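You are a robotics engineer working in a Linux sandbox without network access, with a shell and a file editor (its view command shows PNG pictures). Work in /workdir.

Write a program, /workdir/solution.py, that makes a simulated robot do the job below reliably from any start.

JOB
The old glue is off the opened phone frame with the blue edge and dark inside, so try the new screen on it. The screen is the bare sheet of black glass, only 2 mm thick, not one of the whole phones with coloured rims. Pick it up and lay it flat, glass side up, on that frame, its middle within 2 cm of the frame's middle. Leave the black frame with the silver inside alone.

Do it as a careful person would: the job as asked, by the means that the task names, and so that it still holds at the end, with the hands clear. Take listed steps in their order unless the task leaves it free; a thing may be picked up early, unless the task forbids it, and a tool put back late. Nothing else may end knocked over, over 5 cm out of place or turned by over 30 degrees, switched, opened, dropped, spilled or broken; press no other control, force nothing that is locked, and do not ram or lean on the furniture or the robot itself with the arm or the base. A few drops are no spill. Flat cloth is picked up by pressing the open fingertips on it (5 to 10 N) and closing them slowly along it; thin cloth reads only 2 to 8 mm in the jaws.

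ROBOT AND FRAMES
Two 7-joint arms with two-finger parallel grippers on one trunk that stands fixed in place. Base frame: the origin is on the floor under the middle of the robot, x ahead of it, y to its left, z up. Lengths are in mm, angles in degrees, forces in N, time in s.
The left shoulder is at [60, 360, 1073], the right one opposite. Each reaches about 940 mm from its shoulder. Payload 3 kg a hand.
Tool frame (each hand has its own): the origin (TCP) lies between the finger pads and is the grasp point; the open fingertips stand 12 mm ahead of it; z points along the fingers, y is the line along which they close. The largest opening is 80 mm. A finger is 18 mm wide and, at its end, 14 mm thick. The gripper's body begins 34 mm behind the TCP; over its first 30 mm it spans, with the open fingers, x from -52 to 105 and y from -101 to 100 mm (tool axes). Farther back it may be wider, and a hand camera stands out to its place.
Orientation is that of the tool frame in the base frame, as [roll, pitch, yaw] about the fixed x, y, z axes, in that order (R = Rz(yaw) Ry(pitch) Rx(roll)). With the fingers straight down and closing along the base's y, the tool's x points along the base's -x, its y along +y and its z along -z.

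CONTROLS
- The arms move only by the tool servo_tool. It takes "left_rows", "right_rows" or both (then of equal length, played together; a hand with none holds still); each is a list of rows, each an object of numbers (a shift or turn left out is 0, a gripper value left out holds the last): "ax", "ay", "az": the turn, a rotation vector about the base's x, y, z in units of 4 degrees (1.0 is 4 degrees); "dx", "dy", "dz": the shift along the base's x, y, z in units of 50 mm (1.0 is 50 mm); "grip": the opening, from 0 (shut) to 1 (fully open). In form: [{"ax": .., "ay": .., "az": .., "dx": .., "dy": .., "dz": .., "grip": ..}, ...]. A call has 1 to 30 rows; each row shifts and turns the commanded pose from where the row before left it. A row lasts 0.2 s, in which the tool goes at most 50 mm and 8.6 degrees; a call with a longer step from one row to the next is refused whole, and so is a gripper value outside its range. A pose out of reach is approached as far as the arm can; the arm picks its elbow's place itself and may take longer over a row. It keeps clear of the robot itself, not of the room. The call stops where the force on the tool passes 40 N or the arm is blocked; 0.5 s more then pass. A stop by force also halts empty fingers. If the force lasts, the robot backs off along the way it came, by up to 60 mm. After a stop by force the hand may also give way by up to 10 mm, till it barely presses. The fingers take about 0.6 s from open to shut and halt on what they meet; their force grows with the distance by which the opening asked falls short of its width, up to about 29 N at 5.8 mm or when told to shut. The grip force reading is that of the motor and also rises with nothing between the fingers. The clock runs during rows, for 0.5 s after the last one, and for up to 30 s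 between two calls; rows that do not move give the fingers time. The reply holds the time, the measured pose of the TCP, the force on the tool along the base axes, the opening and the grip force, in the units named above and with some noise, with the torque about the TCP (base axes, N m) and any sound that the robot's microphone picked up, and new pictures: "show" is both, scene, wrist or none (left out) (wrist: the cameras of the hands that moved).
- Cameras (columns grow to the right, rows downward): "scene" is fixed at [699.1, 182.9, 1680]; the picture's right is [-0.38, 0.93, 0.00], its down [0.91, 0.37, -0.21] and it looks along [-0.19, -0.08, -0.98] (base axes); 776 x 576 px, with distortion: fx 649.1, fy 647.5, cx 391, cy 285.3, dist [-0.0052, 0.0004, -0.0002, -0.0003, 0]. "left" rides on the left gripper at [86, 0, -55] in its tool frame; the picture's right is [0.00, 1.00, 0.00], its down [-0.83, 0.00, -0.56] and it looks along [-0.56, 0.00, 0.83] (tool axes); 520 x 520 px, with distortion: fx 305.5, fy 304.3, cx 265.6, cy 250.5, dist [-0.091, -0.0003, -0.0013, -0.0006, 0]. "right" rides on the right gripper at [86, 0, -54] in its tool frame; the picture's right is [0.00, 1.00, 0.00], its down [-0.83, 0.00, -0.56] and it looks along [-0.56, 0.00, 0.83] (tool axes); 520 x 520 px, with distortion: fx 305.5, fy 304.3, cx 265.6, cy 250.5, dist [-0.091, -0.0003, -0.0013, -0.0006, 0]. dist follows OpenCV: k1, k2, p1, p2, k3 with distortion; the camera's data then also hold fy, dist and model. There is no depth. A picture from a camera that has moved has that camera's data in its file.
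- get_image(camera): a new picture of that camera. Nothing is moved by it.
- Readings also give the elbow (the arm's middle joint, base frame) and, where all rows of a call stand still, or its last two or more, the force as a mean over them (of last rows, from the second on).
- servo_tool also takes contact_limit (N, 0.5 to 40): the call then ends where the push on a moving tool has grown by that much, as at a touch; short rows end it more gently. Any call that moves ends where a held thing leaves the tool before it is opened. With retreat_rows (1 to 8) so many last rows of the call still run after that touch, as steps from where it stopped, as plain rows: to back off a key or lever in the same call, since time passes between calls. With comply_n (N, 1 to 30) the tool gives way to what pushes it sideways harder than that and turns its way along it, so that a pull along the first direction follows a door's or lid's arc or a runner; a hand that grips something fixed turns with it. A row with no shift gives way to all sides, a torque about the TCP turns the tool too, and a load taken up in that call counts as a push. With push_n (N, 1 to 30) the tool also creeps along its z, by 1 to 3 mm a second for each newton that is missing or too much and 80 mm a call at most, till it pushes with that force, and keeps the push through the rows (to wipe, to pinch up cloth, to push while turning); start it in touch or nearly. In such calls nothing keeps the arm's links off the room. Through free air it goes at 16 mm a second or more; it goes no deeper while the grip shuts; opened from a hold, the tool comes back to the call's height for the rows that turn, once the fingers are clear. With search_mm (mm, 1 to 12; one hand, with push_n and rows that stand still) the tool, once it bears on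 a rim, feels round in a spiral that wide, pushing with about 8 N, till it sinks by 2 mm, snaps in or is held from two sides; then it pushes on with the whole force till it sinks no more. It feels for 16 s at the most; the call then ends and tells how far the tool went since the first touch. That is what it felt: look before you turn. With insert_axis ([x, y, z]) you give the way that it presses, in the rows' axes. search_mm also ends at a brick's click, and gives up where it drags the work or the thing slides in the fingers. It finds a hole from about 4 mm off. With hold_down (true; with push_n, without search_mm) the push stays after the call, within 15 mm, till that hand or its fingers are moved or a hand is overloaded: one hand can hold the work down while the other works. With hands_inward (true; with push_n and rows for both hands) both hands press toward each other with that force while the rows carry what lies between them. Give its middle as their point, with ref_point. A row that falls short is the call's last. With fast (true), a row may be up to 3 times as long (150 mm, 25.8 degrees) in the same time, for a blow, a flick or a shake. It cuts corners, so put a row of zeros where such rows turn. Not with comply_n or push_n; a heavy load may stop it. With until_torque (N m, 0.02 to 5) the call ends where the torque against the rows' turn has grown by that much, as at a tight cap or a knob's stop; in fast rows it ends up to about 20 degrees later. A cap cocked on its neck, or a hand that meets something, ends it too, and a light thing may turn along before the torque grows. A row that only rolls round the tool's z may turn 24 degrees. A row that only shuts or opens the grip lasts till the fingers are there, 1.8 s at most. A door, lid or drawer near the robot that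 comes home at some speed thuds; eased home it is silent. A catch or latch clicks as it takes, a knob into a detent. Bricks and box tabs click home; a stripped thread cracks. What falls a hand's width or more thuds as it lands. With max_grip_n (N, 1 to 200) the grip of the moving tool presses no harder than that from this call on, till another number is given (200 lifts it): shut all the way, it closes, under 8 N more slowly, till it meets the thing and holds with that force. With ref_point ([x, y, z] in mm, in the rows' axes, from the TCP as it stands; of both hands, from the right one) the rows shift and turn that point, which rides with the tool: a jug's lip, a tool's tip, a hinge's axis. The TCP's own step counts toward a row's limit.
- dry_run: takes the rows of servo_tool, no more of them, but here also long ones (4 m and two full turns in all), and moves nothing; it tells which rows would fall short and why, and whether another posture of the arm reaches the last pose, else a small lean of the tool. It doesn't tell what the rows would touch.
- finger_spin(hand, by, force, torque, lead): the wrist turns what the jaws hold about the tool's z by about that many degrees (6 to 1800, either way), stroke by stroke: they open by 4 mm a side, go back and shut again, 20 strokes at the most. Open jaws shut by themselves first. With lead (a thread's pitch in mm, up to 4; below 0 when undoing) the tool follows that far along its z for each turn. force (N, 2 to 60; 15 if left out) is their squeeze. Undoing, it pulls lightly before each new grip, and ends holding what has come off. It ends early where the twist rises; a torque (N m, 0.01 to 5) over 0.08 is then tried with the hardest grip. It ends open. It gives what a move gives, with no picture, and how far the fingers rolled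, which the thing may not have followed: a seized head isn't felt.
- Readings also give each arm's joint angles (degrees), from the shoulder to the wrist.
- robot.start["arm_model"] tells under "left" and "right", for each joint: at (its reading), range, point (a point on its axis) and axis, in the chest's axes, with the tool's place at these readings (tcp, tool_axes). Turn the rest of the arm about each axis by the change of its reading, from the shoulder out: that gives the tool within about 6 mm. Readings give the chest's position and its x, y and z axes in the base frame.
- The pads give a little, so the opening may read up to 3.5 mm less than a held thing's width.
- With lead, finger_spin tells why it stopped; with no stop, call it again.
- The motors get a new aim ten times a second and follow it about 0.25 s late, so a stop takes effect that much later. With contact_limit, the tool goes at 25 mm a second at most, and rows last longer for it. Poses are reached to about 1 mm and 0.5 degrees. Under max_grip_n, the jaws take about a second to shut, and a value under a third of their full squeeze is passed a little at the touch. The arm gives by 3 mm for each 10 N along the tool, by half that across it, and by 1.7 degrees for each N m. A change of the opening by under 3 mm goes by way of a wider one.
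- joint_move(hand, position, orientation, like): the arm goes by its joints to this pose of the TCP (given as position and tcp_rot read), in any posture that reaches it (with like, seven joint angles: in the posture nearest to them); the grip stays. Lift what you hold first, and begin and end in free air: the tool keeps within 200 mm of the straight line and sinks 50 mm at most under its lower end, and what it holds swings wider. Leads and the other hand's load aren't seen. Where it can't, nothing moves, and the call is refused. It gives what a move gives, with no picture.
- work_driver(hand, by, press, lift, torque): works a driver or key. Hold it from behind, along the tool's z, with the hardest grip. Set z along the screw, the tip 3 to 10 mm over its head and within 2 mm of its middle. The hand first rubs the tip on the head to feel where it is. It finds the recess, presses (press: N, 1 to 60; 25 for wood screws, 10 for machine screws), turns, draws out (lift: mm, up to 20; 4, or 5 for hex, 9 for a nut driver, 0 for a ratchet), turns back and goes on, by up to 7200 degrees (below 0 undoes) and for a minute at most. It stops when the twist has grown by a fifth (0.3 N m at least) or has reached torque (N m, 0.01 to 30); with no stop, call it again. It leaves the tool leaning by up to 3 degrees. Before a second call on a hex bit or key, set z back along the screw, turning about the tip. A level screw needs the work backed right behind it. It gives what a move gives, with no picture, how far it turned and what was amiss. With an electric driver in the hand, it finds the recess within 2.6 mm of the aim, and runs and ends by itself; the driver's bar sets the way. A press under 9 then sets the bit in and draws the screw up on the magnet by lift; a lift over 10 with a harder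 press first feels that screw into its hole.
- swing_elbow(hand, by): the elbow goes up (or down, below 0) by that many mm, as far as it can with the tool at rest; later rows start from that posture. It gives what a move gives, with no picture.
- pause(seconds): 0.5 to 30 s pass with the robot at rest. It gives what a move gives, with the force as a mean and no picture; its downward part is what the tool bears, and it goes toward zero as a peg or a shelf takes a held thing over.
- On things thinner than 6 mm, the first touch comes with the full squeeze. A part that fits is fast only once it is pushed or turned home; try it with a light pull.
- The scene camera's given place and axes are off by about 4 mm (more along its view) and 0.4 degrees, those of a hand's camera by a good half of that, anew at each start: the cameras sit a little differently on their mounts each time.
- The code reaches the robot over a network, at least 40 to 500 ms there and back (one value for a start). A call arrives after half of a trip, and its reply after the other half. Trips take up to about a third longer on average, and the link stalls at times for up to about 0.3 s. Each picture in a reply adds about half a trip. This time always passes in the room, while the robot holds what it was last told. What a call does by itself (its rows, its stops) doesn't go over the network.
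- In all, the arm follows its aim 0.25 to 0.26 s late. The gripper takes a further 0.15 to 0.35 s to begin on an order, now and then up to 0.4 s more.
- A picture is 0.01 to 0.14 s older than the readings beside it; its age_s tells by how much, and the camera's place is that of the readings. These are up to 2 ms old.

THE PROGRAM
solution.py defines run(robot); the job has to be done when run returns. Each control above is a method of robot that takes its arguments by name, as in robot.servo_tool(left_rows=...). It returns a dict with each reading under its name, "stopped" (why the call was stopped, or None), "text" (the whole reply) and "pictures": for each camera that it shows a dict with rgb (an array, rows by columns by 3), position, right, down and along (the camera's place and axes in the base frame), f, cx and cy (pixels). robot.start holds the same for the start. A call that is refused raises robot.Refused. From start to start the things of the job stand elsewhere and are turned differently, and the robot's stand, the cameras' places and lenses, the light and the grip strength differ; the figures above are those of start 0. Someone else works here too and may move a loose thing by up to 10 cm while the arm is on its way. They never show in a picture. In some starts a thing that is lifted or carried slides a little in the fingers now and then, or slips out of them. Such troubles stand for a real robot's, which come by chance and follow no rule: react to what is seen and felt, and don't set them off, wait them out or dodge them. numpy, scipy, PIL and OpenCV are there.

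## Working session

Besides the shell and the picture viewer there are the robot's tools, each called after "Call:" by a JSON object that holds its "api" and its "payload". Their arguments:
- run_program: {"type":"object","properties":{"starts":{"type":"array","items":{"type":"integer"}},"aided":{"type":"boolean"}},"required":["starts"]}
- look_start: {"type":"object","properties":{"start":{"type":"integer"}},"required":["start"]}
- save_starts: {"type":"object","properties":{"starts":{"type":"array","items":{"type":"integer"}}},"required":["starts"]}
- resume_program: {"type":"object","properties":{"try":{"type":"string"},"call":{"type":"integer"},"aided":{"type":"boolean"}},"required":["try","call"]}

Start 0 reads:
time: 0.0
left_position: [561.4, 344.3, 1002.6]
left_tcp_rot: [180.0, 0.0, -180.0]
left_force: [-0.1, 1.0, 0.7]
left_torque: [0.01, 0.0, 0.02]
left_opening: 79.9
left_grip_force: 0.0
left_joint angles: [0.5, -2.9, 1.4, 132.9, 0.1, 50.1, 1.7]
left_elbow: [126.7, 357.8, 1390.9]
right_position: [406.1, -58.7, 1059.6]
right_tcp_rot: [-180.0, 0.0, -180.0]
right_force: [-0.6, 0.6, 0.1]
right_torque: [-0.02, 0.01, -0.01]
right_opening: 80.0
right_grip_force: 0.2
right_joint angles: [30.9, -14.6, 9.6, 136.3, 2.9, 58.1, 38.8]
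right_elbow: [50.7, -350.0, 1398.8]
chest position: [-0.1, -0.0, 1073.0]
chest axes: [[1.0, 0.0, 0.0], [0.0, 1.0, 0.0], [0.0, 0.0, 1.0]]
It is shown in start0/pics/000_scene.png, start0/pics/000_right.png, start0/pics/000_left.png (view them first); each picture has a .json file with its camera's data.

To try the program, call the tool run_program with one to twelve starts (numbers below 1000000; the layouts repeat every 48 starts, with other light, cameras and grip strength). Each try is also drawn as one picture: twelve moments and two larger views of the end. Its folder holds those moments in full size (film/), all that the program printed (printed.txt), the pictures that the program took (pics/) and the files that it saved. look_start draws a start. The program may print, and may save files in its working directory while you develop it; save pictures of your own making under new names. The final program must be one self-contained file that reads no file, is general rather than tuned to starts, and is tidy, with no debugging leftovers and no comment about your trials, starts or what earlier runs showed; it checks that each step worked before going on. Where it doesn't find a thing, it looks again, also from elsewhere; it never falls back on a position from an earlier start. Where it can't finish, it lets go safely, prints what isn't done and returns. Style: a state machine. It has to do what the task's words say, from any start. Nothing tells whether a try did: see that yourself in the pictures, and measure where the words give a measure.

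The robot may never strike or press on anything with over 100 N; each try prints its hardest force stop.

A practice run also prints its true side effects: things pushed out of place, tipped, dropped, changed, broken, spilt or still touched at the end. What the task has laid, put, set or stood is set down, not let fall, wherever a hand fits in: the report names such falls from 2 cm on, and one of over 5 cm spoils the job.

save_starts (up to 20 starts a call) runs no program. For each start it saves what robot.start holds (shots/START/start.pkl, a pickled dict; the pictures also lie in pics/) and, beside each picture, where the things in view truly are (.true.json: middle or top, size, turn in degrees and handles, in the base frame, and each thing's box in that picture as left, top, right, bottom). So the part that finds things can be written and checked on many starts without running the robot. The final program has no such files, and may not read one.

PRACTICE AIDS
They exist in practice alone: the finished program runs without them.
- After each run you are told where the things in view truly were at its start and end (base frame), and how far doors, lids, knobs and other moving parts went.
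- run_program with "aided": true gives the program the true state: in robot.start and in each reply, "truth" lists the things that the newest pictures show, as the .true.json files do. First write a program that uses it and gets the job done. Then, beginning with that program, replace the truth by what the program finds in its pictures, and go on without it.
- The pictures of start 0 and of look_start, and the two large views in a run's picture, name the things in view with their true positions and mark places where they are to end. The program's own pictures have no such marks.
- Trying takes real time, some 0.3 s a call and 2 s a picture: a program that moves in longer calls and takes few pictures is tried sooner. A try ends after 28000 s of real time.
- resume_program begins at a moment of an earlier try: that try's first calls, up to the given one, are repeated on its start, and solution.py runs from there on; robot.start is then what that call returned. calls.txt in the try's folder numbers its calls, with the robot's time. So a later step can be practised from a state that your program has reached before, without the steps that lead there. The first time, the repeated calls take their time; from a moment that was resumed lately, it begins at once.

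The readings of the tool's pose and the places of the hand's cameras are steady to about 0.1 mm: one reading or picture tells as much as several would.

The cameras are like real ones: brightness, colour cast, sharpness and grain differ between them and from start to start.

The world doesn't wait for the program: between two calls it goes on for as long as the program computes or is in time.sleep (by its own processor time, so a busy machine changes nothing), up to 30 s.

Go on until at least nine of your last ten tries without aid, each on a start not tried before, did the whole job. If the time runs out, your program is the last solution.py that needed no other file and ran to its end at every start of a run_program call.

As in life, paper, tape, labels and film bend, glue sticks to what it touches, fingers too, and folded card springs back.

```bash
cd /workdir; ls -laR . | head -50; cat start0/pics/*.json; nproc; free -g; python3 -c "import cv2, scipy, numpy; print(cv2.__version__, scipy.__version__, numpy.__version__)"; pip list 2>/dev/null
```

```text
.:
total 16
drwxr-xr-x  4 agent agent 4096 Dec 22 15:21 .
drwxr-xr-x 22 root  root  4096 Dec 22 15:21 ..
drwxr-xr-x  2 agent agent 4096 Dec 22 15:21 pics
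drwxr-xr-x  3 agent agent 4096 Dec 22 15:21 start0

./pics:
total 8
drwxr-xr-x 2 agent agent 4096 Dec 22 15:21 .
drwxr-xr-x 4 agent agent 4096 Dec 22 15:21 ..

./start0:
total 12
drwxr-xr-x 3 agent agent 4096 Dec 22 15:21 .
drwxr-xr-x 4 agent agent 4096 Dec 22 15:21 ..
drwxr-xr-x 2 agent agent 4096 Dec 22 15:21 pics

./start0/pics:
total 1432
drwxr-xr-x 2 agent agent   4096 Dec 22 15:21 .
drwxr-xr-x 3 agent agent   4096 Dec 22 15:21 ..
-rw-r--r-- 1 agent agent    274 Jan  1  1970 000_left.json
-rw-r--r-- 1 agent agent 387234 Jan  1  1970 000_left.png
-rw-r--r-- 1 agent agent    274 Jan  1  1970 000_right.json
-rw-r--r-- 1 agent agent 380624 Jan  1  1970 000_right.png
-rw-r--r-- 1 agent agent    275 Jan  1  1970 000_scene.json
-rw-r--r-- 1 agent agent 672051 Jan  1  1970 000_scene.png
{"position": [476.0, 345.3, 1057.7], "right": [0.0002, 1.0, 0.0001], "down": [0.8263, -0.0002, 0.5632], "along": [0.5632, -0.0001, -0.8263], "f": 305.5, "cx": 265.6, "cy": 250.5, "fy": 304.3, "dist": [-0.091, -0.0003, -0.0013, -0.0006, 0], "model": "radial", "age_s": 0.043}{"position": [320.3, -58.7, 1114.0], "right": [0.0002, 1.0, -0.0002], "down": [0.8265, -0.0001, 0.5629], "along": [0.5629, -0.0002, -0.8265], "f": 305.5, "cx": 265.6, "cy": 250.5, "fy": 304.3, "dist": [-0.091, -0.0003, -0.0013, -0.0006, 0], "model": "radial", "age_s": 0.04}{"position": [699.1, 182.9, 1680.0], "right": [-0.3764, 0.9264, 0.0], "down": [0.9057, 0.368, -0.2103], "along": [-0.1948, -0.0792, -0.9776], "f": 649.1, "cx": 391.0, "cy": 285.3, "fy": 647.5, "dist": [-0.0052, 0.0004, -0.0002, -0.0003, 0], "model": "radial", "age_s": 0.058}2
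               total        used        free      shared  buff/cache   available
Mem:               3           0           3           0           0           3
Swap:              0           0           0
4.12.0 1.16.1 2.3.5
```

View /workdir/start0/pics/000_scene.png

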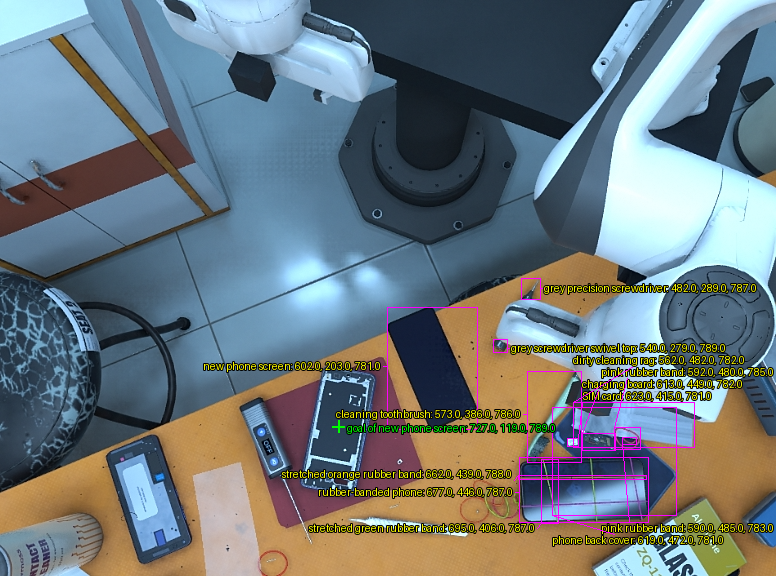

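View /workdir/start0/pics/000_right.png

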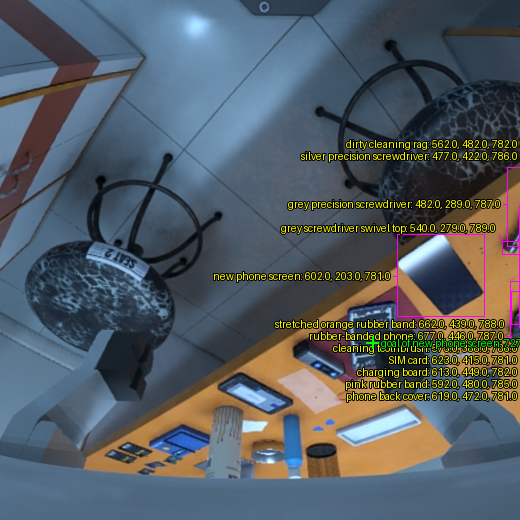

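View /workdir/start0/pics/000_left.png

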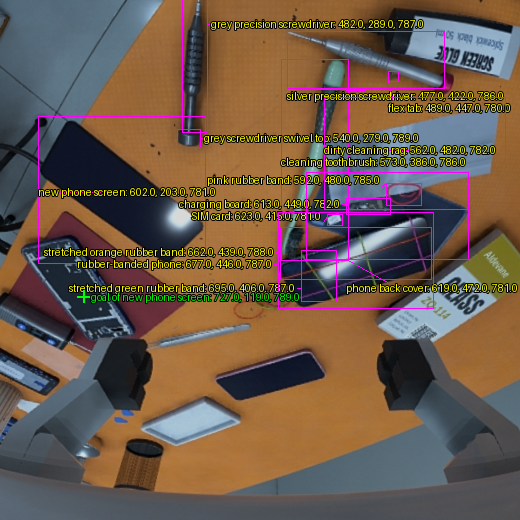

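Call:
{"api": "save_starts", "payload": {"starts": [0,1,2,3,4,5,6,7,8,9,10,11,12,13,14,15,16,17,18,19]}}

```text
shots/0: start.pkl, pics/000_scene.true.json, pics/000_right.true.json, pics/000_left.true.json
shots/1: start.pkl, pics/000_scene.true.json, pics/000_right.true.json, pics/000_left.true.json
shots/2: start.pkl, pics/000_scene.true.json, pics/000_right.true.json, pics/000_left.true.json
shots/3: start.pkl, pics/000_scene.true.json, pics/000_right.true.json, pics/000_left.true.json
shots/4: start.pkl, pics/000_scene.true.json, pics/000_right.true.json, pics/000_left.true.json
shots/5: start.pkl, pics/000_scene.true.json, pics/000_right.true.json, pics/000_left.true.json
shots/6: start.pkl, pics/000_scene.true.json, pics/000_right.true.json, pics/000_left.true.json
shots/7: start.pkl, pics/000_scene.true.json, pics/000_right.true.json, pics/000_left.true.json
shots/8: start.pkl, pics/000_scene.true.json, pics/000_right.true.json, pics/000_left.true.json
shots/9: start.pkl, pics/000_scene.true.json, pics/000_right.true.json, pics/000_left.true.json
shots/10: start.pkl, pics/000_scene.true.json, pics/000_right.true.json, pics/000_left.true.json
shots/11: start.pkl, pics/000_scene.true.json, pics/000_right.true.json, pics/000_left.true.json
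shots/12: start.pkl, pics/000_scene.true.json, pics/000_right.true.json, pics/000_left.true.json
shots/13: start.pkl, pics/000_scene.true.json, pics/000_right.true.json, pics/000_left.true.json
shots/14: start.pkl, pics/000_scene.true.json, pics/000_right.true.json, pics/000_left.true.json
shots/15: start.pkl, pics/000_scene.true.json, pics/000_right.true.json, pics/000_left.true.json
shots/16: start.pkl, pics/000_scene.true.json, pics/000_right.true.json, pics/000_left.true.json
shots/17: start.pkl, pics/000_scene.true.json, pics/000_right.true.json, pics/000_left.true.json
shots/18: start.pkl, pics/000_scene.true.json, pics/000_right.true.json, pics/000_left.true.json
shots/19: start.pkl, pics/000_scene.true.json, pics/000_right.true.json, pics/000_left.true.json
```

```bash
cd /workdir; mkdir -p my; cat > my/mont.py <<'E'
import sys,cv2,numpy as np
def mont(files,out,cols,scale=1.0,labels=None):
    ims=[]
    for i,f in enumerate(files):
        im=cv2.imread(f) if isinstance(f,str) else f.copy()
        if scale!=1: im=cv2.resize(im,None,fx=scale,fy=scale,interpolation=cv2.INTER_AREA if scale<1 else cv2.INTER_CUBIC)
        if labels is not None: cv2.putText(im,str(labels[i]),(5,20),0,0.7,(0,255,255),2)
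        ims.append(im)
    h=max(i.shape[0] for i in ims);w=max(i.shape[1] for i in ims)
    rows=(len(ims)+cols-1)//cols
    M=np.zeros((rows*h,cols*w,3),np.uint8)
    for i,im in enumerate(ims): M[i//cols*h:i//cols*h+im.shape[0],i%cols*w:i%cols*w+im.shape[1]]=im
    cv2.imwrite(out,M)
E
python3 -c "
import sys; sys.path.insert(0,'my')
from mont import *
mont([f'shots/{i}/pics/000_scene.png' for i in range(0,6)],'my/a.png',3,0.8,range(0,6))
mont([f'shots/{i}/pics/000_scene.png' for i in range(6,18)],'my/b.png',4,0.6,range(6,18))
"
```

```text
(no output)
```

View /workdir/my/a.png

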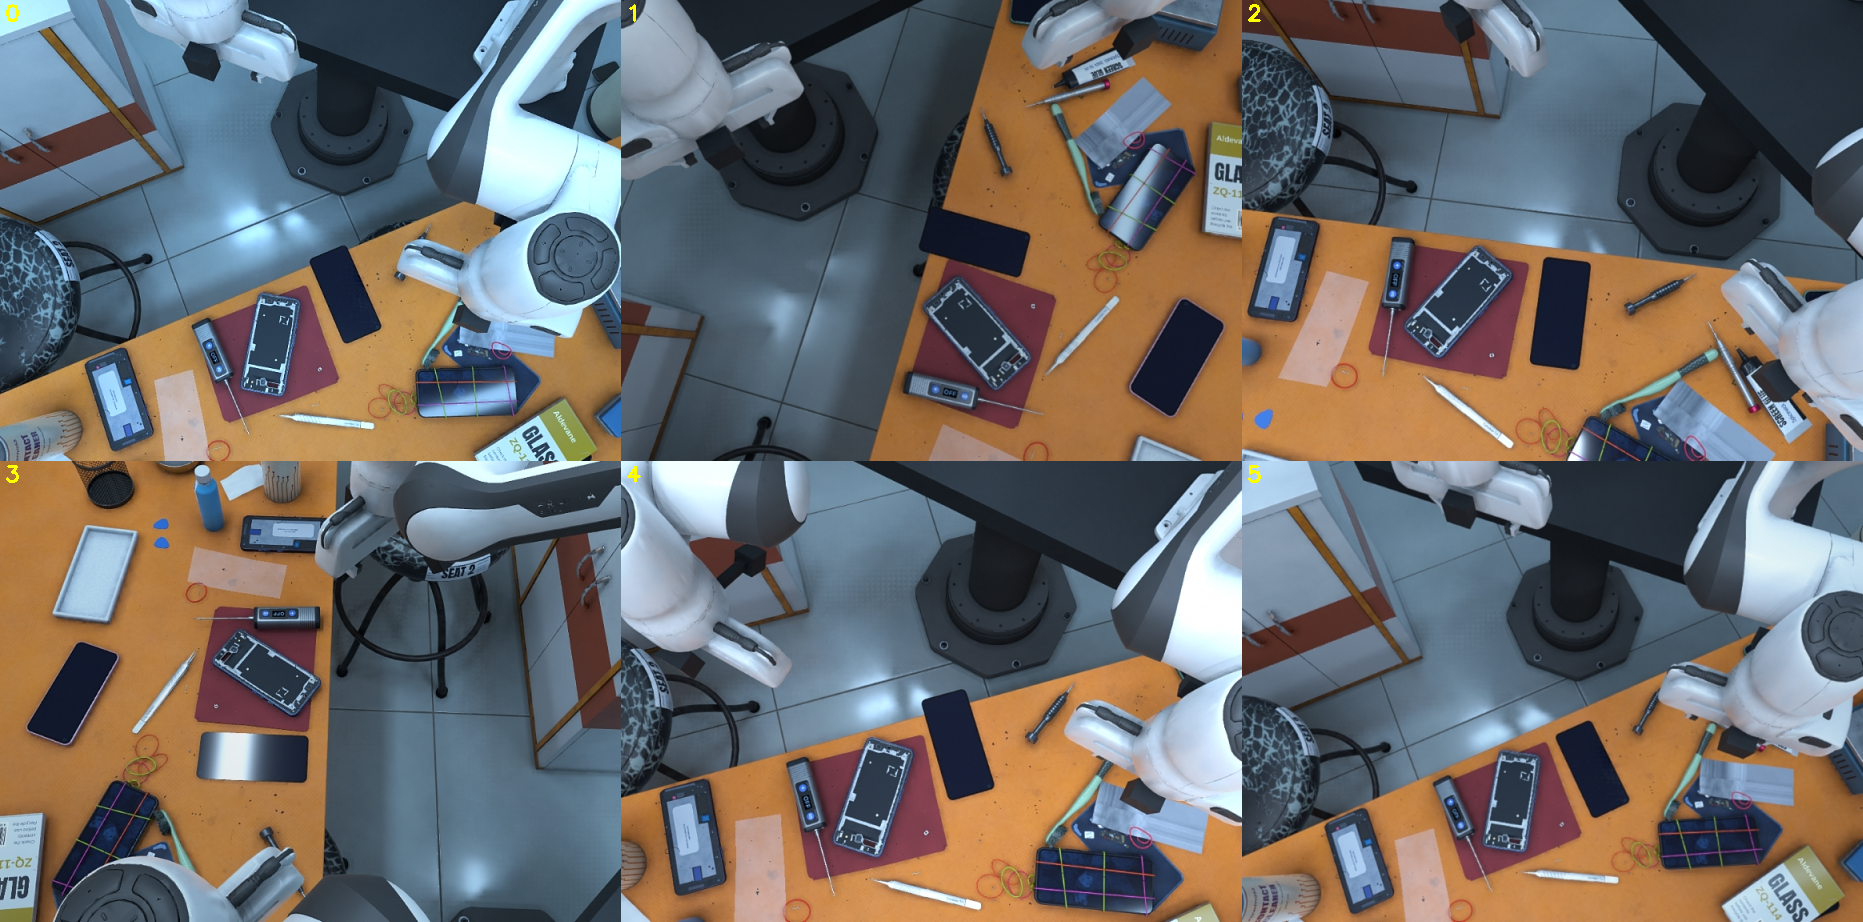

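View /workdir/my/b.png

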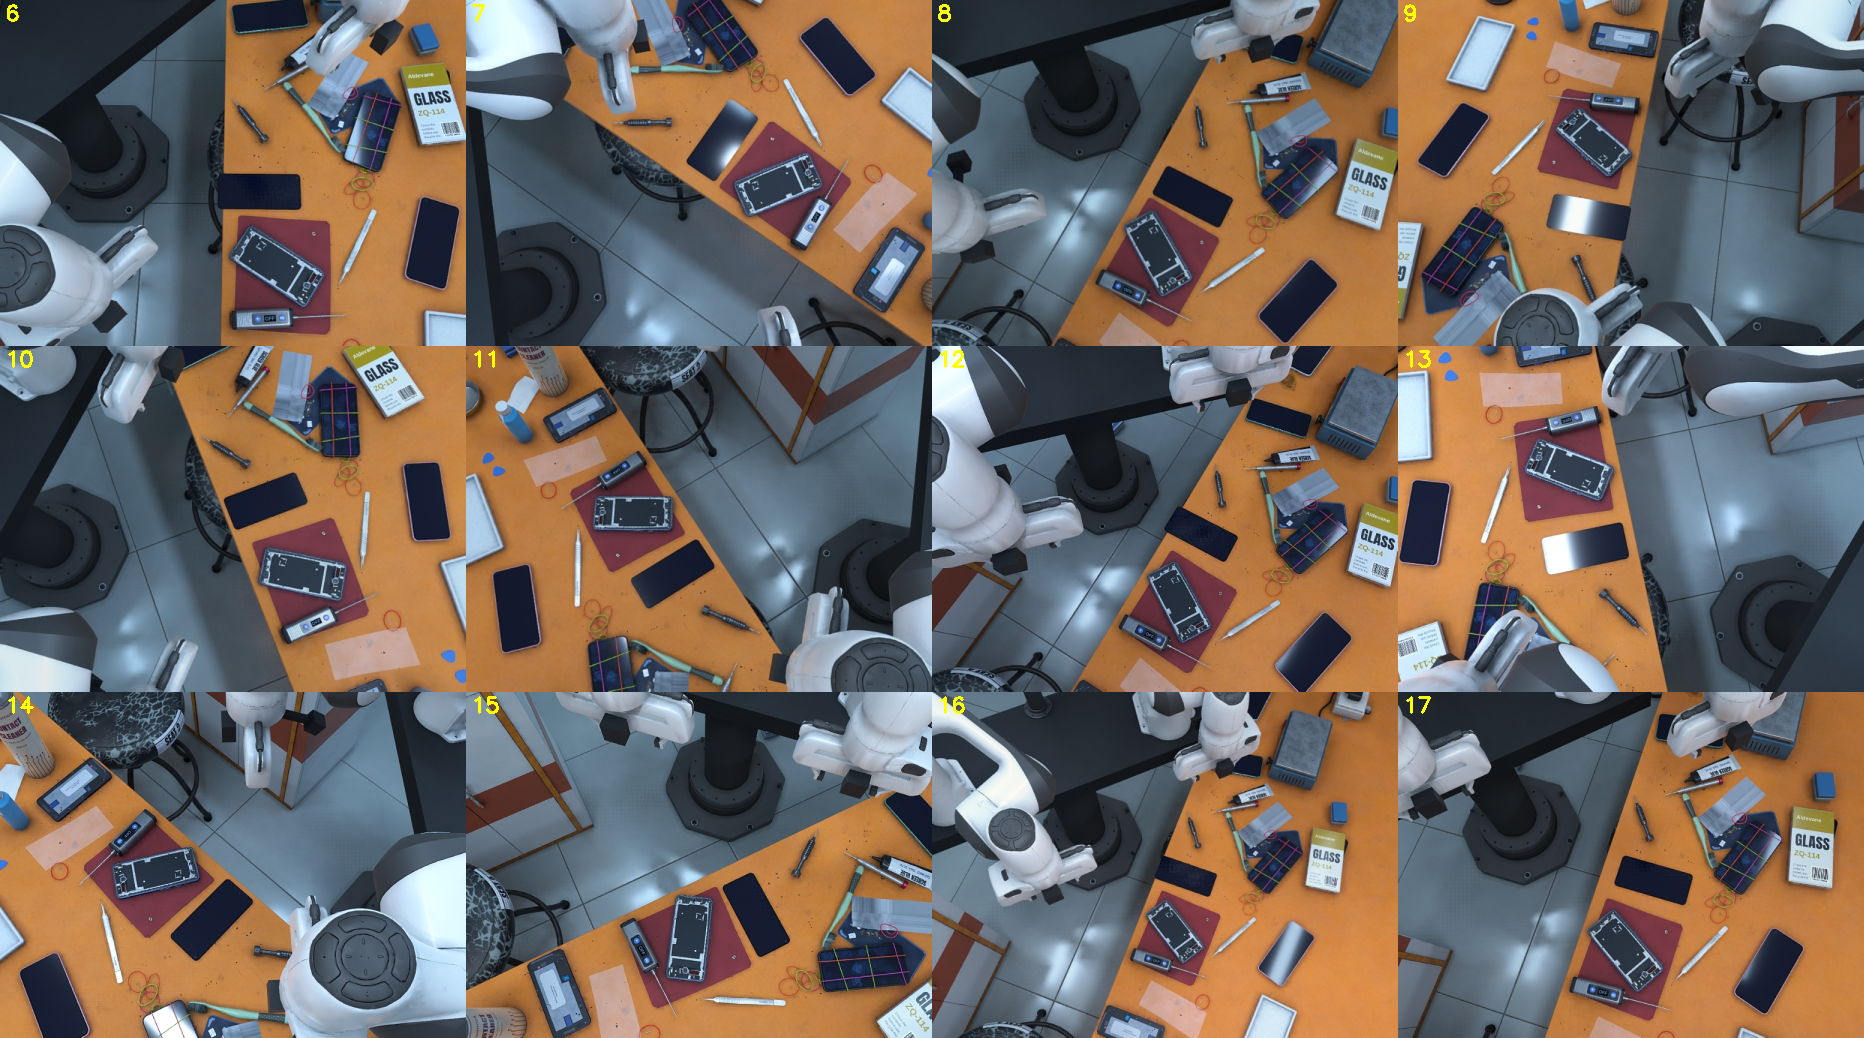

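Call:
{"api": "save_starts", "payload": {"starts": [20,21,22,23,24,25,26,27,28,29,30,31,32,33,34,35,36,37,38,39]}}

```text
shots/20: start.pkl, pics/000_scene.true.json, pics/000_right.true.json, pics/000_left.true.json
shots/21: start.pkl, pics/000_scene.true.json, pics/000_right.true.json, pics/000_left.true.json
shots/22: start.pkl, pics/000_scene.true.json, pics/000_right.true.json, pics/000_left.true.json
shots/23: start.pkl, pics/000_scene.true.json, pics/000_right.true.json, pics/000_left.true.json
shots/24: start.pkl, pics/000_scene.true.json, pics/000_right.true.json, pics/000_left.true.json
shots/25: start.pkl, pics/000_scene.true.json, pics/000_right.true.json, pics/000_left.true.json
shots/26: start.pkl, pics/000_scene.true.json, pics/000_right.true.json, pics/000_left.true.json
shots/27: start.pkl, pics/000_scene.true.json, pics/000_right.true.json, pics/000_left.true.json
shots/28: start.pkl, pics/000_scene.true.json, pics/000_right.true.json, pics/000_left.true.json
shots/29: start.pkl, pics/000_scene.true.json, pics/000_right.true.json, pics/000_left.true.json
shots/30: start.pkl, pics/000_scene.true.json, pics/000_right.true.json, pics/000_left.true.json
shots/31: start.pkl, pics/000_scene.true.json, pics/000_right.true.json, pics/000_left.true.json
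shots/32: start.pkl, pics/000_scene.true.json, pics/000_right.true.json, pics/000_left.true.json
shots/33: start.pkl, pics/000_scene.true.json, pics/000_right.true.json, pics/000_left.true.json
shots/34: start.pkl, pics/000_scene.true.json, pics/000_right.true.json, pics/000_left.true.json
shots/35: start.pkl, pics/000_scene.true.json, pics/000_right.true.json, pics/000_left.true.json
shots/36: start.pkl, pics/000_scene.true.json, pics/000_right.true.json, pics/000_left.true.json
shots/37: start.pkl, pics/000_scene.true.json, pics/000_right.true.json, pics/000_left.true.json
shots/38: start.pkl, pics/000_scene.true.json, pics/000_right.true.json, pics/000_left.true.json
shots/39: start.pkl, pics/000_scene.true.json, pics/000_right.true.json, pics/000_left.true.json
```

Call:
{"api": "save_starts", "payload": {"starts": [40,41,42,43,44,45,46,47,48,49,50,51,52,53,54,55,56,57,58,59]}}

```text
shots/40: start.pkl, pics/000_scene.true.json, pics/000_right.true.json, pics/000_left.true.json
shots/41: start.pkl, pics/000_scene.true.json, pics/000_right.true.json, pics/000_left.true.json
shots/42: start.pkl, pics/000_scene.true.json, pics/000_right.true.json, pics/000_left.true.json
shots/43: start.pkl, pics/000_scene.true.json, pics/000_right.true.json, pics/000_left.true.json
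shots/44: start.pkl, pics/000_scene.true.json, pics/000_right.true.json, pics/000_left.true.json
shots/45: start.pkl, pics/000_scene.true.json, pics/000_right.true.json, pics/000_left.true.json
shots/46: start.pkl, pics/000_scene.true.json, pics/000_right.true.json, pics/000_left.true.json
shots/47: start.pkl, pics/000_scene.true.json, pics/000_right.true.json, pics/000_left.true.json
shots/48: start.pkl, pics/000_scene.true.json, pics/000_right.true.json, pics/000_left.true.json
shots/49: start.pkl, pics/000_scene.true.json, pics/000_right.true.json, pics/000_left.true.json
shots/50: start.pkl, pics/000_scene.true.json, pics/000_right.true.json, pics/000_left.true.json
shots/51: start.pkl, pics/000_scene.true.json, pics/000_right.true.json, pics/000_left.true.json
shots/52: start.pkl, pics/000_scene.true.json, pics/000_right.true.json, pics/000_left.true.json
shots/53: start.pkl, pics/000_scene.true.json, pics/000_right.true.json, pics/000_left.true.json
shots/54: start.pkl, pics/000_scene.true.json, pics/000_right.true.json, pics/000_left.true.json
shots/55: start.pkl, pics/000_scene.true.json, pics/000_right.true.json, pics/000_left.true.json
shots/56: start.pkl, pics/000_scene.true.json, pics/000_right.true.json, pics/000_left.true.json
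shots/57: start.pkl, pics/000_scene.true.json, pics/000_right.true.json, pics/000_left.true.json
shots/58: start.pkl, pics/000_scene.true.json, pics/000_right.true.json, pics/000_left.true.json
shots/59: start.pkl, pics/000_scene.true.json, pics/000_right.true.json, pics/000_left.true.json
```

```bash
cd /workdir; cat > my/tab.py <<'E'
import json,pickle,glob,numpy as np
names={}
for i in range(60):
    th={}
    for c in ('scene','left','right'):
        for t in json.load(open(f'shots/{i}/pics/000_{c}.true.json'))['things']:
            th[t['name']]=t
    for n in th: names[n]=th[n]
    d=pickle.load(open(f'shots/{i}/start.pkl','rb'))
    s=th.get('new phone screen');f=th.get('blue phone frame screen seat')
    print(i,s['centre'],s['size'],s['yaw'],s['tilt'],'|',f['top'],f['size'],f['yaw'],'|',np.round(d['left_position']),np.round(d['left_tcp_rot'])[2],np.round(d['right_position']),np.round(d['scene']['position']),d['scene']['f'],d['scene']['rgb'].shape[:2])
for n,t in names.items(): print(n,t.get('size'))
E
python3 my/tab.py
```

```text
Traceback (most recent call last):
  File "/workdir/my/tab.py", line 11, in <module>
    print(i,s['centre'],s['size'],s['yaw'],s['tilt'],'|',f['top'],f['size'],f['yaw'],'|',np.round(d['left_position']),np.round(d['left_tcp_rot'])[2],np.round(d['right_position']),np.round(d['scene']['position']),d['scene']['f'],d['scene']['rgb'].shape[:2])
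                                                                                                                                                                                            ~^^^^^^^^^
KeyError: 'scene'
```

```bash
cd /workdir; sed -i "s/d\['scene'\]/d['pictures']['scene']/g" my/tab.py; python3 my/tab.py | sed 's/\.0//g'
```

```text
0 [602, 203, 781] [71, 158, 2] -45 0 | [727, 119, 789] [72, 158] -78 | [ 561.  344. 1003.] -180 [ 406.  -59. 1060.] [ 699.  183. 1680.] 649.1 (576, 776)
1 [610, 184, 781] [71, 158, 2] -45 0 | [727, 119, 789] [72, 158] -78 | [ 507.  383. 1051.] -180 [ 408.  -38. 1049.] [ 724.   45. 1686.] 771.5 (576, 776)
2 [620, 151, 781] [71, 158, 2] -45 0 | [727, 48, 789] [72, 158] -78 | [ 486.  362. 1004.] -180 [ 493. -158.  990.] [ 714.  262. 1678.] 771.5 (576, 776)
3 [638, 150, 781] [71, 158, 2] -45 0 | [727, 48, 789] [72, 158] -78 | [ 445.  333. 1038.] -180 [ 686. -130.  974.] [ 370.  276. 1636.] 771.5 (576, 776)
4 [564, 151, 781] [71, 158, 2] -45 0 | [692, 83, 789] [72, 158] -78 | [521. 359. 968.] 180 [ 634. -135.  987.] [ 712.  197. 1641.] 730.2 (576, 776)
5 [629, 226, 781] [71, 158, 2] -45 0 | [727, 119, 789] [72, 158] -78 | [ 556.  369. 1018.] 180 [ 409.  -35. 1070.] [ 788.  214. 1655.] 640.5 (576, 776)
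6 [607, 127, 781] [71, 158, 2] -45 0 | [727, 48, 789] [72, 158] -78 | [ 586.  334. 1023.] 180 [ 593. -183.  969.] [ 758.  -95. 1630.] 771.5 (576, 776)
7 [673, 262, 781] [71, 158, 2] -45 0 | [762, 154, 789] [72, 158] -78 | [522. 375. 995.] 180 [ 668. -117. 1057.] [ 602.   86. 1688.] 771.5 (576, 776)
8 [639, 223, 781] [71, 158, 2] -45 0 | [727, 119, 789] [72, 158] -78 | [444. 374. 973.] 180 [ 632. -118.  994.] [ 792.  117. 1651.] 708.1 (576, 776)
9 [633, 250, 781] [71, 158, 2] -45 0 | [762, 154, 789] [72, 158] -78 | [437. 376. 984.] 180 [ 652.  -37. 1009.] [ 388.  315. 1663.] 771.5 (576, 776)
10 [640, 261, 781] [71, 158, 2] -45 0 | [762, 154, 789] [72, 158] -78 | [ 418.  303. 1039.] 180 [ 632. -129.  993.] [ 677.   23. 1669.] 771.5 (576, 776)
11 [654, 257, 781] [71, 158, 2] -45 0 | [762, 154, 789] [72, 158] -78 | [ 423.  396. 1043.] -180 [ 651. -134. 1055.] [ 556.  410. 1696.] 771.5 (576, 776)
12 [593, 211, 781] [71, 158, 2] -45 0 | [727, 119, 789] [72, 158] -78 | [ 444.  281. 1045.] -180 [ 632. -106. 1046.] [ 867.   58. 1610.] 636.9 (576, 776)
13 [617, 157, 781] [71, 158, 2] -45 0 | [727, 48, 789] [72, 158] -78 | [ 590.  365. 1052.] -180 [ 643. -101. 1071.] [ 512.  166. 1656.] 771.5 (576, 776)
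14 [619, 143, 781] [71, 158, 2] -45 0 | [727, 48, 789] [72, 158] -78 | [ 493.  322. 1018.] -180 [537. -92. 975.] [ 581.  382. 1630.] 771.5 (576, 776)
15 [641, 226, 781] [71, 158, 2] -45 0 | [727, 119, 789] [72, 158] -78 | [426. 296. 986.] 180 [ 482.  -56. 1037.] [ 834.  180. 1643.] 742.4 (576, 776)
16 [568, 176, 781] [71, 158, 2] -45 0 | [692, 84, 789] [72, 158] -78 | [ 422.  306. 1017.] -180 [ 549. -137. 1042.] [ 914.  -56. 1957.] 771.5 (576, 776)
17 [625, 242, 781] [71, 158, 2] -45 0 | [727, 119, 789] [72, 158] -78 | [ 506.  429. 1009.] -180 [ 408.  -42. 1048.] [ 823.   92. 1664.] 715.7 (576, 776)
18 [622, 243, 781] [71, 158, 2] -45 0 | [727, 119, 789] [72, 158] -78 | [ 521.  465. 1071.] 180 [ 544. -113. 1014.] [ 348.  218. 1688.] 771.5 (576, 776)
19 [612, 212, 781] [71, 158, 2] -45 0 | [727, 119, 789] [72, 158] -78 | [521. 347. 974.] 180 [ 537. -127.  998.] [ 531.  350. 1656.] 771.5 (576, 776)
20 [585, 191, 781] [71, 158, 2] -45 0 | [692, 83, 789] [72, 158] -78 | [ 520.  448. 1062.] -180 [483. -45. 977.] [ 404.  310. 1670.] 771.5 (576, 776)
21 [602, 216, 781] [71, 158, 2] -45 0 | [727, 119, 789] [72, 158] -78 | [ 388.  336. 1048.] -180 [ 481.  -60. 1030.] [ 551.  219. 1715.] 771.5 (576, 776)
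22 [612, 193, 781] [71, 158, 2] -45 0 | [727, 119, 789] [72, 158] -78 | [ 503.  381. 1017.] -180 [ 510. -116. 1030.] [ 604.  108. 1704.] 771.5 (576, 776)
23 [597, 218, 781] [71, 158, 2] -45 0 | [727, 119, 789] [72, 158] -78 | [ 401.  366. 1043.] 180 [ 629. -137. 1007.] [ 685.  224. 1687.] 771.5 (576, 776)
24 [578, 157, 781] [71, 158, 2] -45 0 | [692, 84, 789] [72, 158] -78 | [ 565.  354. 1053.] -180 [ 646. -162. 1027.] [ 405.   93. 1652.] 750.6 (576, 776)
25 [641, 218, 781] [71, 158, 2] -45 0 | [727, 119, 789] [72, 158] -78 | [409. 313. 977.] 180 [ 576. -137.  973.] [ 541.   58. 1696.] 771.5 (576, 776)
26 [658, 240, 781] [71, 158, 2] -45 0 | [762, 154, 789] [72, 158] -78 | [ 486.  363. 1059.] -180 [ 541. -110.  982.] [ 482.  113. 1706.] 771.5 (576, 776)
27 [623, 248, 781] [71, 158, 2] -45 0 | [727, 119, 789] [72, 158] -78 | [ 529.  420. 1034.] -180 [ 644.  -38. 1065.] [ 302.  239. 1619.] 771.5 (576, 776)
28 [625, 206, 781] [71, 158, 2] -45 0 | [727, 119, 789] [72, 158] -78 | [ 505.  360. 1040.] 180 [ 628. -160. 1032.] [ 845.  110. 1642.] 680 (576, 776)
29 [606, 195, 781] [71, 158, 2] -45 0 | [727, 119, 789] [72, 158] -78 | [ 486.  362. 1025.] -180 [480. -71. 990.] [ 673.   -8. 1680.] 771.5 (576, 776)
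30 [610, 210, 781] [71, 158, 2] -45 0 | [727, 119, 789] [72, 158] -78 | [ 449.  409. 1004.] 180 [484. -38. 969.] [ 539.  300. 1704.] 771.5 (576, 776)
31 [617, 235, 781] [71, 158, 2] -45 0 | [727, 119, 789] [72, 158] -78 | [ 446.  340. 1009.] -180 [ 483.  -47. 1019.] [ 260.  107. 1640.] 771.5 (576, 776)
32 [571, 151, 781] [71, 158, 2] -45 0 | [692, 83, 789] [72, 158] -78 | [ 495.  277. 1010.] -180 [480. -73. 968.] [ 432.  113. 1656.] 734.7 (576, 776)
33 [631, 209, 781] [71, 158, 2] -45 0 | [727, 119, 789] [72, 158] -78 | [ 512.  458. 1006.] 180 [ 628. -116. 1018.] [ 630.  329. 1672.] 771.5 (576, 776)
34 [619, 216, 781] [71, 158, 2] -45 0 | [727, 119, 789] [72, 158] -78 | [510. 426. 990.] -180 [ 483.  -42. 1007.] [ 487.  243. 1698.] 771.5 (576, 776)
35 [602, 204, 781] [71, 158, 2] -45 0 | [727, 119, 789] [72, 158] -78 | [ 545.  415. 1065.] -180 [ 615. -117. 1060.] [ 646.   68. 1672.] 771.5 (576, 776)
36 [609, 120, 781] [71, 158, 2] -45 0 | [727, 48, 789] [72, 158] -78 | [ 550.  392. 1019.] -180 [ 520. -137. 1050.] [ 561.  -19. 1685.] 771.5 (576, 776)
37 [617, 221, 781] [71, 158, 2] -45 0 | [727, 119, 789] [72, 158] -78 | [421. 320. 987.] -180 [626. -35. 979.] [ 775.   28. 1642.] 712.6 (576, 776)
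38 [620, 223, 781] [71, 158, 2] -45 0 | [727, 119, 789] [72, 158] -78 | [ 524.  351. 1001.] -180 [ 484.  -34. 1040.] [ 783.  268. 1641.] 766.2 (576, 776)
39 [631, 207, 781] [71, 158, 2] -45 0 | [727, 119, 789] [72, 158] -78 | [ 481.  325. 1060.] -180 [483. -51. 971.] [ 430.  217. 1673.] 771.5 (576, 776)
40 [620, 239, 781] [71, 158, 2] -45 0 | [727, 119, 789] [72, 158] -78 | [530. 348. 997.] -180 [481. -61. 994.] [ 428.  123. 1673.] 771.5 (576, 776)
41 [626, 138, 781] [71, 158, 2] -45 0 | [727, 48, 789] [72, 158] -78 | [ 423.  294. 1004.] 180 [ 643. -215.  998.] [ 723.   52. 1681.] 705.3 (576, 776)
42 [610, 207, 781] [71, 158, 2] -45 0 | [727, 119, 789] [72, 158] -78 | [420. 338. 981.] 180 [ 659. -135. 1047.] [ 565.   76. 1694.] 771.5 (576, 776)
43 [646, 254, 781] [71, 158, 2] -45 0 | [762, 154, 789] [72, 158] -78 | [ 534.  432. 1042.] -180 [ 481.  -66. 1038.] [ 793.  170. 1689.] 722.7 (576, 776)
44 [646, 263, 781] [71, 158, 2] -45 0 | [762, 154, 789] [72, 158] -78 | [ 497.  468. 1039.] -180 [634. -48. 974.] [ 544.  260. 1703.] 771.5 (576, 776)
45 [634, 138, 781] [71, 158, 2] -45 0 | [727, 48, 789] [72, 158] -78 | [ 612.  294. 1048.] 180 [ 557. -145.  995.] [ 728.   90. 1652.] 696.1 (576, 776)
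46 [606, 198, 781] [71, 158, 2] -45 0 | [727, 119, 789] [72, 158] -78 | [ 463.  358. 1012.] -180 [ 481.  -65. 1023.] [ 783.  280. 1657.] 771.5 (576, 776)
47 [634, 231, 781] [71, 158, 2] -45 0 | [727, 119, 789] [72, 158] -78 | [449. 387. 991.] 180 [ 650. -150. 1030.] [ 728.  240. 1689.] 771.5 (576, 776)
48 [602, 203, 781] [71, 158, 2] -45 0 | [727, 119, 789] [72, 158] -78 | [ 417.  347. 1030.] -180 [ 616. -131.  983.] [ 721.  171. 1676.] 604.5 (576, 776)
49 [609, 184, 781] [71, 158, 2] -45 0 | [727, 119, 789] [72, 158] -78 | [ 416.  311. 1034.] 180 [ 508. -134. 1062.] [ 614.  210. 1707.] 771.5 (576, 776)
50 [620, 151, 781] [71, 158, 2] -45 0 | [727, 48, 789] [72, 158] -78 | [ 533.  358. 1057.] 180 [ 511.  -96. 1043.] [ 492.  243. 1672.] 771.5 (576, 776)
51 [638, 150, 781] [71, 158, 2] -45 0 | [727, 48, 789] [72, 158] -78 | [ 454.  257. 1066.] -180 [ 491. -179.  969.] [ 606. -186. 1666.] 771.5 (576, 776)
52 [564, 151, 781] [71, 158, 2] -45 0 | [692, 83, 789] [72, 158] -78 | [ 432.  343. 1011.] 180 [ 614. -190. 1023.] [ 852.   44. 1635.] 672.4 (576, 776)
53 [629, 226, 781] [71, 158, 2] -45 0 | [727, 119, 789] [72, 158] -78 | [ 584.  379. 1054.] -180 [ 483.  -46. 1027.] [ 860.  171. 1622.] 657.8 (576, 776)
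54 [607, 127, 781] [71, 158, 2] -45 0 | [727, 48, 789] [72, 158] -78 | [ 539.  276. 1017.] -180 [ 578. -120. 1058.] [ 653.  123. 1659.] 771.5 (576, 776)
55 [673, 262, 781] [71, 158, 2] -45 0 | [762, 154, 789] [72, 158] -78 | [ 549.  376. 1074.] 180 [ 613. -110.  976.] [ 826.  -47. 1619.] 736.8 (576, 776)
56 [639, 223, 781] [71, 158, 2] -45 0 | [727, 119, 789] [72, 158] -78 | [491. 424. 994.] 180 [ 666. -121. 1019.] [ 684.  -38. 1656.] 771.5 (576, 776)
57 [633, 250, 781] [71, 158, 2] -45 0 | [762, 154, 789] [72, 158] -78 | [ 433.  364. 1024.] 180 [ 537. -103. 1060.] [ 774.  138. 1696.] 666.2 (576, 776)
58 [640, 261, 781] [71, 158, 2] -45 0 | [762, 154, 789] [72, 158] -78 | [ 560.  383. 1060.] 180 [ 541.  -94. 1039.] [ 471.  212. 1686.] 771.5 (576, 776)
59 [654, 257, 781] [71, 158, 2] -45 0 | [762, 154, 789] [72, 158] -78 | [508. 423. 987.] 180 [ 552. -110.  994.] [ 383.  277. 1690.] 771.5 (576, 776)
new phone screen [71, 158, 2]
blue phone frame screen seat [72, 158]
cleaning toothbrush [188, 19, 11]
grey screwdriver swivel top None
grey precision screwdriver [107, 14, 14]
SIM card [15, 12, 1]
silver precision screwdriver [128, 11, 11]
charging board [35, 32, 2]
flex tab [7, 9, 1]
stretched orange rubber band None
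pink rubber band None
dirty cleaning rag None
stretched green rubber band None
phone back cover [75, 160, 2]
rubber-banded phone [77, 163, 9]
silver screwdriver swivel top None
screen glue tube [144, 42, 20]
vibration motor [13, 11, 3]
screen heater dial None
glue remover speed button None
electric glue remover [104, 31, 24]
glue remover power button None
blue phone frame [75, 162, 9]
work mat [210, 176, 2]
black phone frame [81, 153, 9]
phone [76, 162, 9]
glue remover rod None
stretched pink rubber band None
yellow rubber band None
fingerprint sensor [16, 20, 2]
```

```bash
cd /workdir; cat > my/lib.py <<'E'
import json,pickle,numpy as np,cv2
def load(i):
    th={}
    for c in ('scene','left','right'):
        for t in json.load(open(f'/workdir/shots/{i}/pics/000_{c}.true.json'))['things']:
            th[t['name']]=t
    return pickle.load(open(f'/workdir/shots/{i}/start.pkl','rb')),th
def loadpic(path):
    c=json.load(open(path[:-4]+'.json'))
    for k in ('position','right','down','along','dist'): c[k]=np.array(c[k],float)
    c['rgb']=cv2.imread(path)[:,:,::-1].copy()
    return c
def project(cam,P):
    d=np.asarray(P,float)-cam['position']
    z=d@cam['along'];x=d@cam['right']/z;y=d@cam['down']/z
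    k1,k2,p1,p2,k3=cam['dist'];r=x*x+y*y
    g=1+k1*r+k2*r*r+k3*r**3
    u=x*g+2*p1*x*y+p2*(r+2*x*x);v=y*g+p1*(r+2*y*y)+2*p2*x*y
    ok=(z>1)&(r<2.5)
    return np.stack([np.where(ok,cam['f']*u+cam['cx'],-1e3),np.where(ok,cam['fy']*v+cam['cy'],-1e3)],-1)
def ortho(cam,c,yaw,w,h,s,z):
    a=np.radians(yaw);ex=np.array([np.cos(a),np.sin(a),0]);ey=np.array([np.sin(a),-np.cos(a),0])
    U,V=np.meshgrid((np.arange(int(w*s))-w*s/2+.5)/s,(np.arange(int(h*s))-h*s/2+.5)/s)
    P=np.array([c[0],c[1],z])+U[...,None]*ex+V[...,None]*ey
    uv=project(cam,P).astype(np.float32)
    return cv2.remap(cam['rgb'],uv[...,0],uv[...,1],cv2.INTER_CUBIC)
E
python3 -c "
import sys; sys.path.insert(0,'my')
from mont import *; from lib import *
ims=[]
for i in range(60):
    d,th=load(i)
    f=np.array(th['blue phone frame screen seat']['top']); s=np.array(th['new phone screen']['centre'])
    r=s-f; a=np.radians(-45)
    if i<48: print(i,round(r[0]*np.cos(a)+r[1]*np.sin(a),1),round(-r[0]*np.sin(a)+r[1]*np.cos(a),1),end=' | ')
    ims.append(ortho(d['pictures']['scene'],f+[-50,50,0],-45,520,340,0.9,782)[:,:,::-1])
mont(ims[:24],'my/a.png',4,1,range(24))
seen=set()
for i in range(60):
    d,th=load(i)
    for n in ('work mat','blue phone frame','black phone frame','phone','electric glue remover'):
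        if n in th and n not in seen: seen.add(n);print(i,th[n],th['blue phone frame screen seat'])
"

```

```text
0 -147.8 -29.0 | 1 -128.7 -36.8 | 2 -148.5 -2.8 | 3 -135.1 9.2 | 4 -138.6 -42.4 | 5 -145.0 6.4 | 6 -140.7 -29.0 | 7 -139.3 13.4 | 8 -135.8 11.3 | 9 -159.1 -23.3 | 10 -161.9 -10.6 | 11 -149.2 -3.5 | 12 -159.8 -29.7 | 13 -154.9 -0.7 | 14 -143.5 -9.2 | 15 -136.5 14.8 | 16 -152.7 -22.6 | 17 -159.1 14.8 | 18 -161.9 13.4 | 19 -147.1 -15.6 | 20 -152.0 0.7 | 21 -157.0 -19.8 | 22 -133.6 -29.0 | 23 -161.9 -21.9 | 24 -132.2 -29.0 | 25 -130.8 9.2 | 26 -134.4 -12.7 | 27 -164.8 17.7 | 28 -133.6 -10.6 | 29 -139.3 -31.8 | 30 -147.1 -18.4 | 31 -159.8 4.2 | 32 -133.6 -37.5 | 33 -131.5 -4.2 | 34 -145.0 -7.8 | 35 -148.5 -28.3 | 36 -134.4 -32.5 | 37 -149.9 -5.7 | 38 -149.2 -2.1 | 39 -130.1 -5.7 | 40 -160.5 9.2 | 41 -135.1 -7.8 | 42 -145.0 -20.5 | 43 -152.7 -11.3 | 44 -159.1 -4.9 | 45 -129.4 -2.1 | 46 -141.4 -29.7 | 47 -145.0 13.4 | 3 {'name': 'work mat', 'centre': [745.0, 49.0, 781.0], 'size': [210.0, 176.0, 2.0], 'yaw': -45.0, 'tilt': 0, 'foot_top_z': [780.0, 782.0], 'box': [335, 77, 552, 319]} {'name': 'blue phone frame screen seat', 'top': [727.0, 48.0, 789.0], 'size': [72.0, 158.0], 'yaw': -78.0}
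3 {'name': 'blue phone frame', 'centre': [727.0, 48.0, 786.0], 'size': [75.0, 162.0, 9.0], 'yaw': -78.0, 'tilt': 0, 'foot_top_z': [782.0, 791.0], 'box': [405, 118, 508, 286]} {'name': 'blue phone frame screen seat', 'top': [727.0, 48.0, 789.0], 'size': [72.0, 158.0], 'yaw': -78.0}
3 {'name': 'black phone frame', 'centre': [903.0, -149.0, 784.0], 'size': [81.0, 153.0, 9.0], 'yaw': -45.0, 'tilt': 0, 'foot_top_z': [780.0, 789.0], 'box': [185, 293, 309, 376]} {'name': 'blue phone frame screen seat', 'top': [727.0, 48.0, 789.0], 'size': [72.0, 158.0], 'yaw': -78.0}
3 {'name': 'phone', 'centre': [343.0, 428.0, 784.0], 'size': [76.0, 162.0, 9.0], 'yaw': -37.0, 'tilt': 0, 'foot_top_z': [780.0, 789.0]} {'name': 'blue phone frame screen seat', 'top': [727.0, 48.0, 789.0], 'size': [72.0, 158.0], 'yaw': -78.0}
3 {'name': 'electric glue remover', 'centre': [773.0, -36.0, 794.0], 'size': [104.0, 31.0, 24.0], 'yaw': 48.0, 'tilt': 0, 'foot_top_z': [782.0, 806.0], 'box': [311, 215, 403, 301]} {'name': 'blue phone frame screen seat', 'top': [727.0, 48.0, 789.0], 'size': [72.0, 158.0], 'yaw': -78.0}
```

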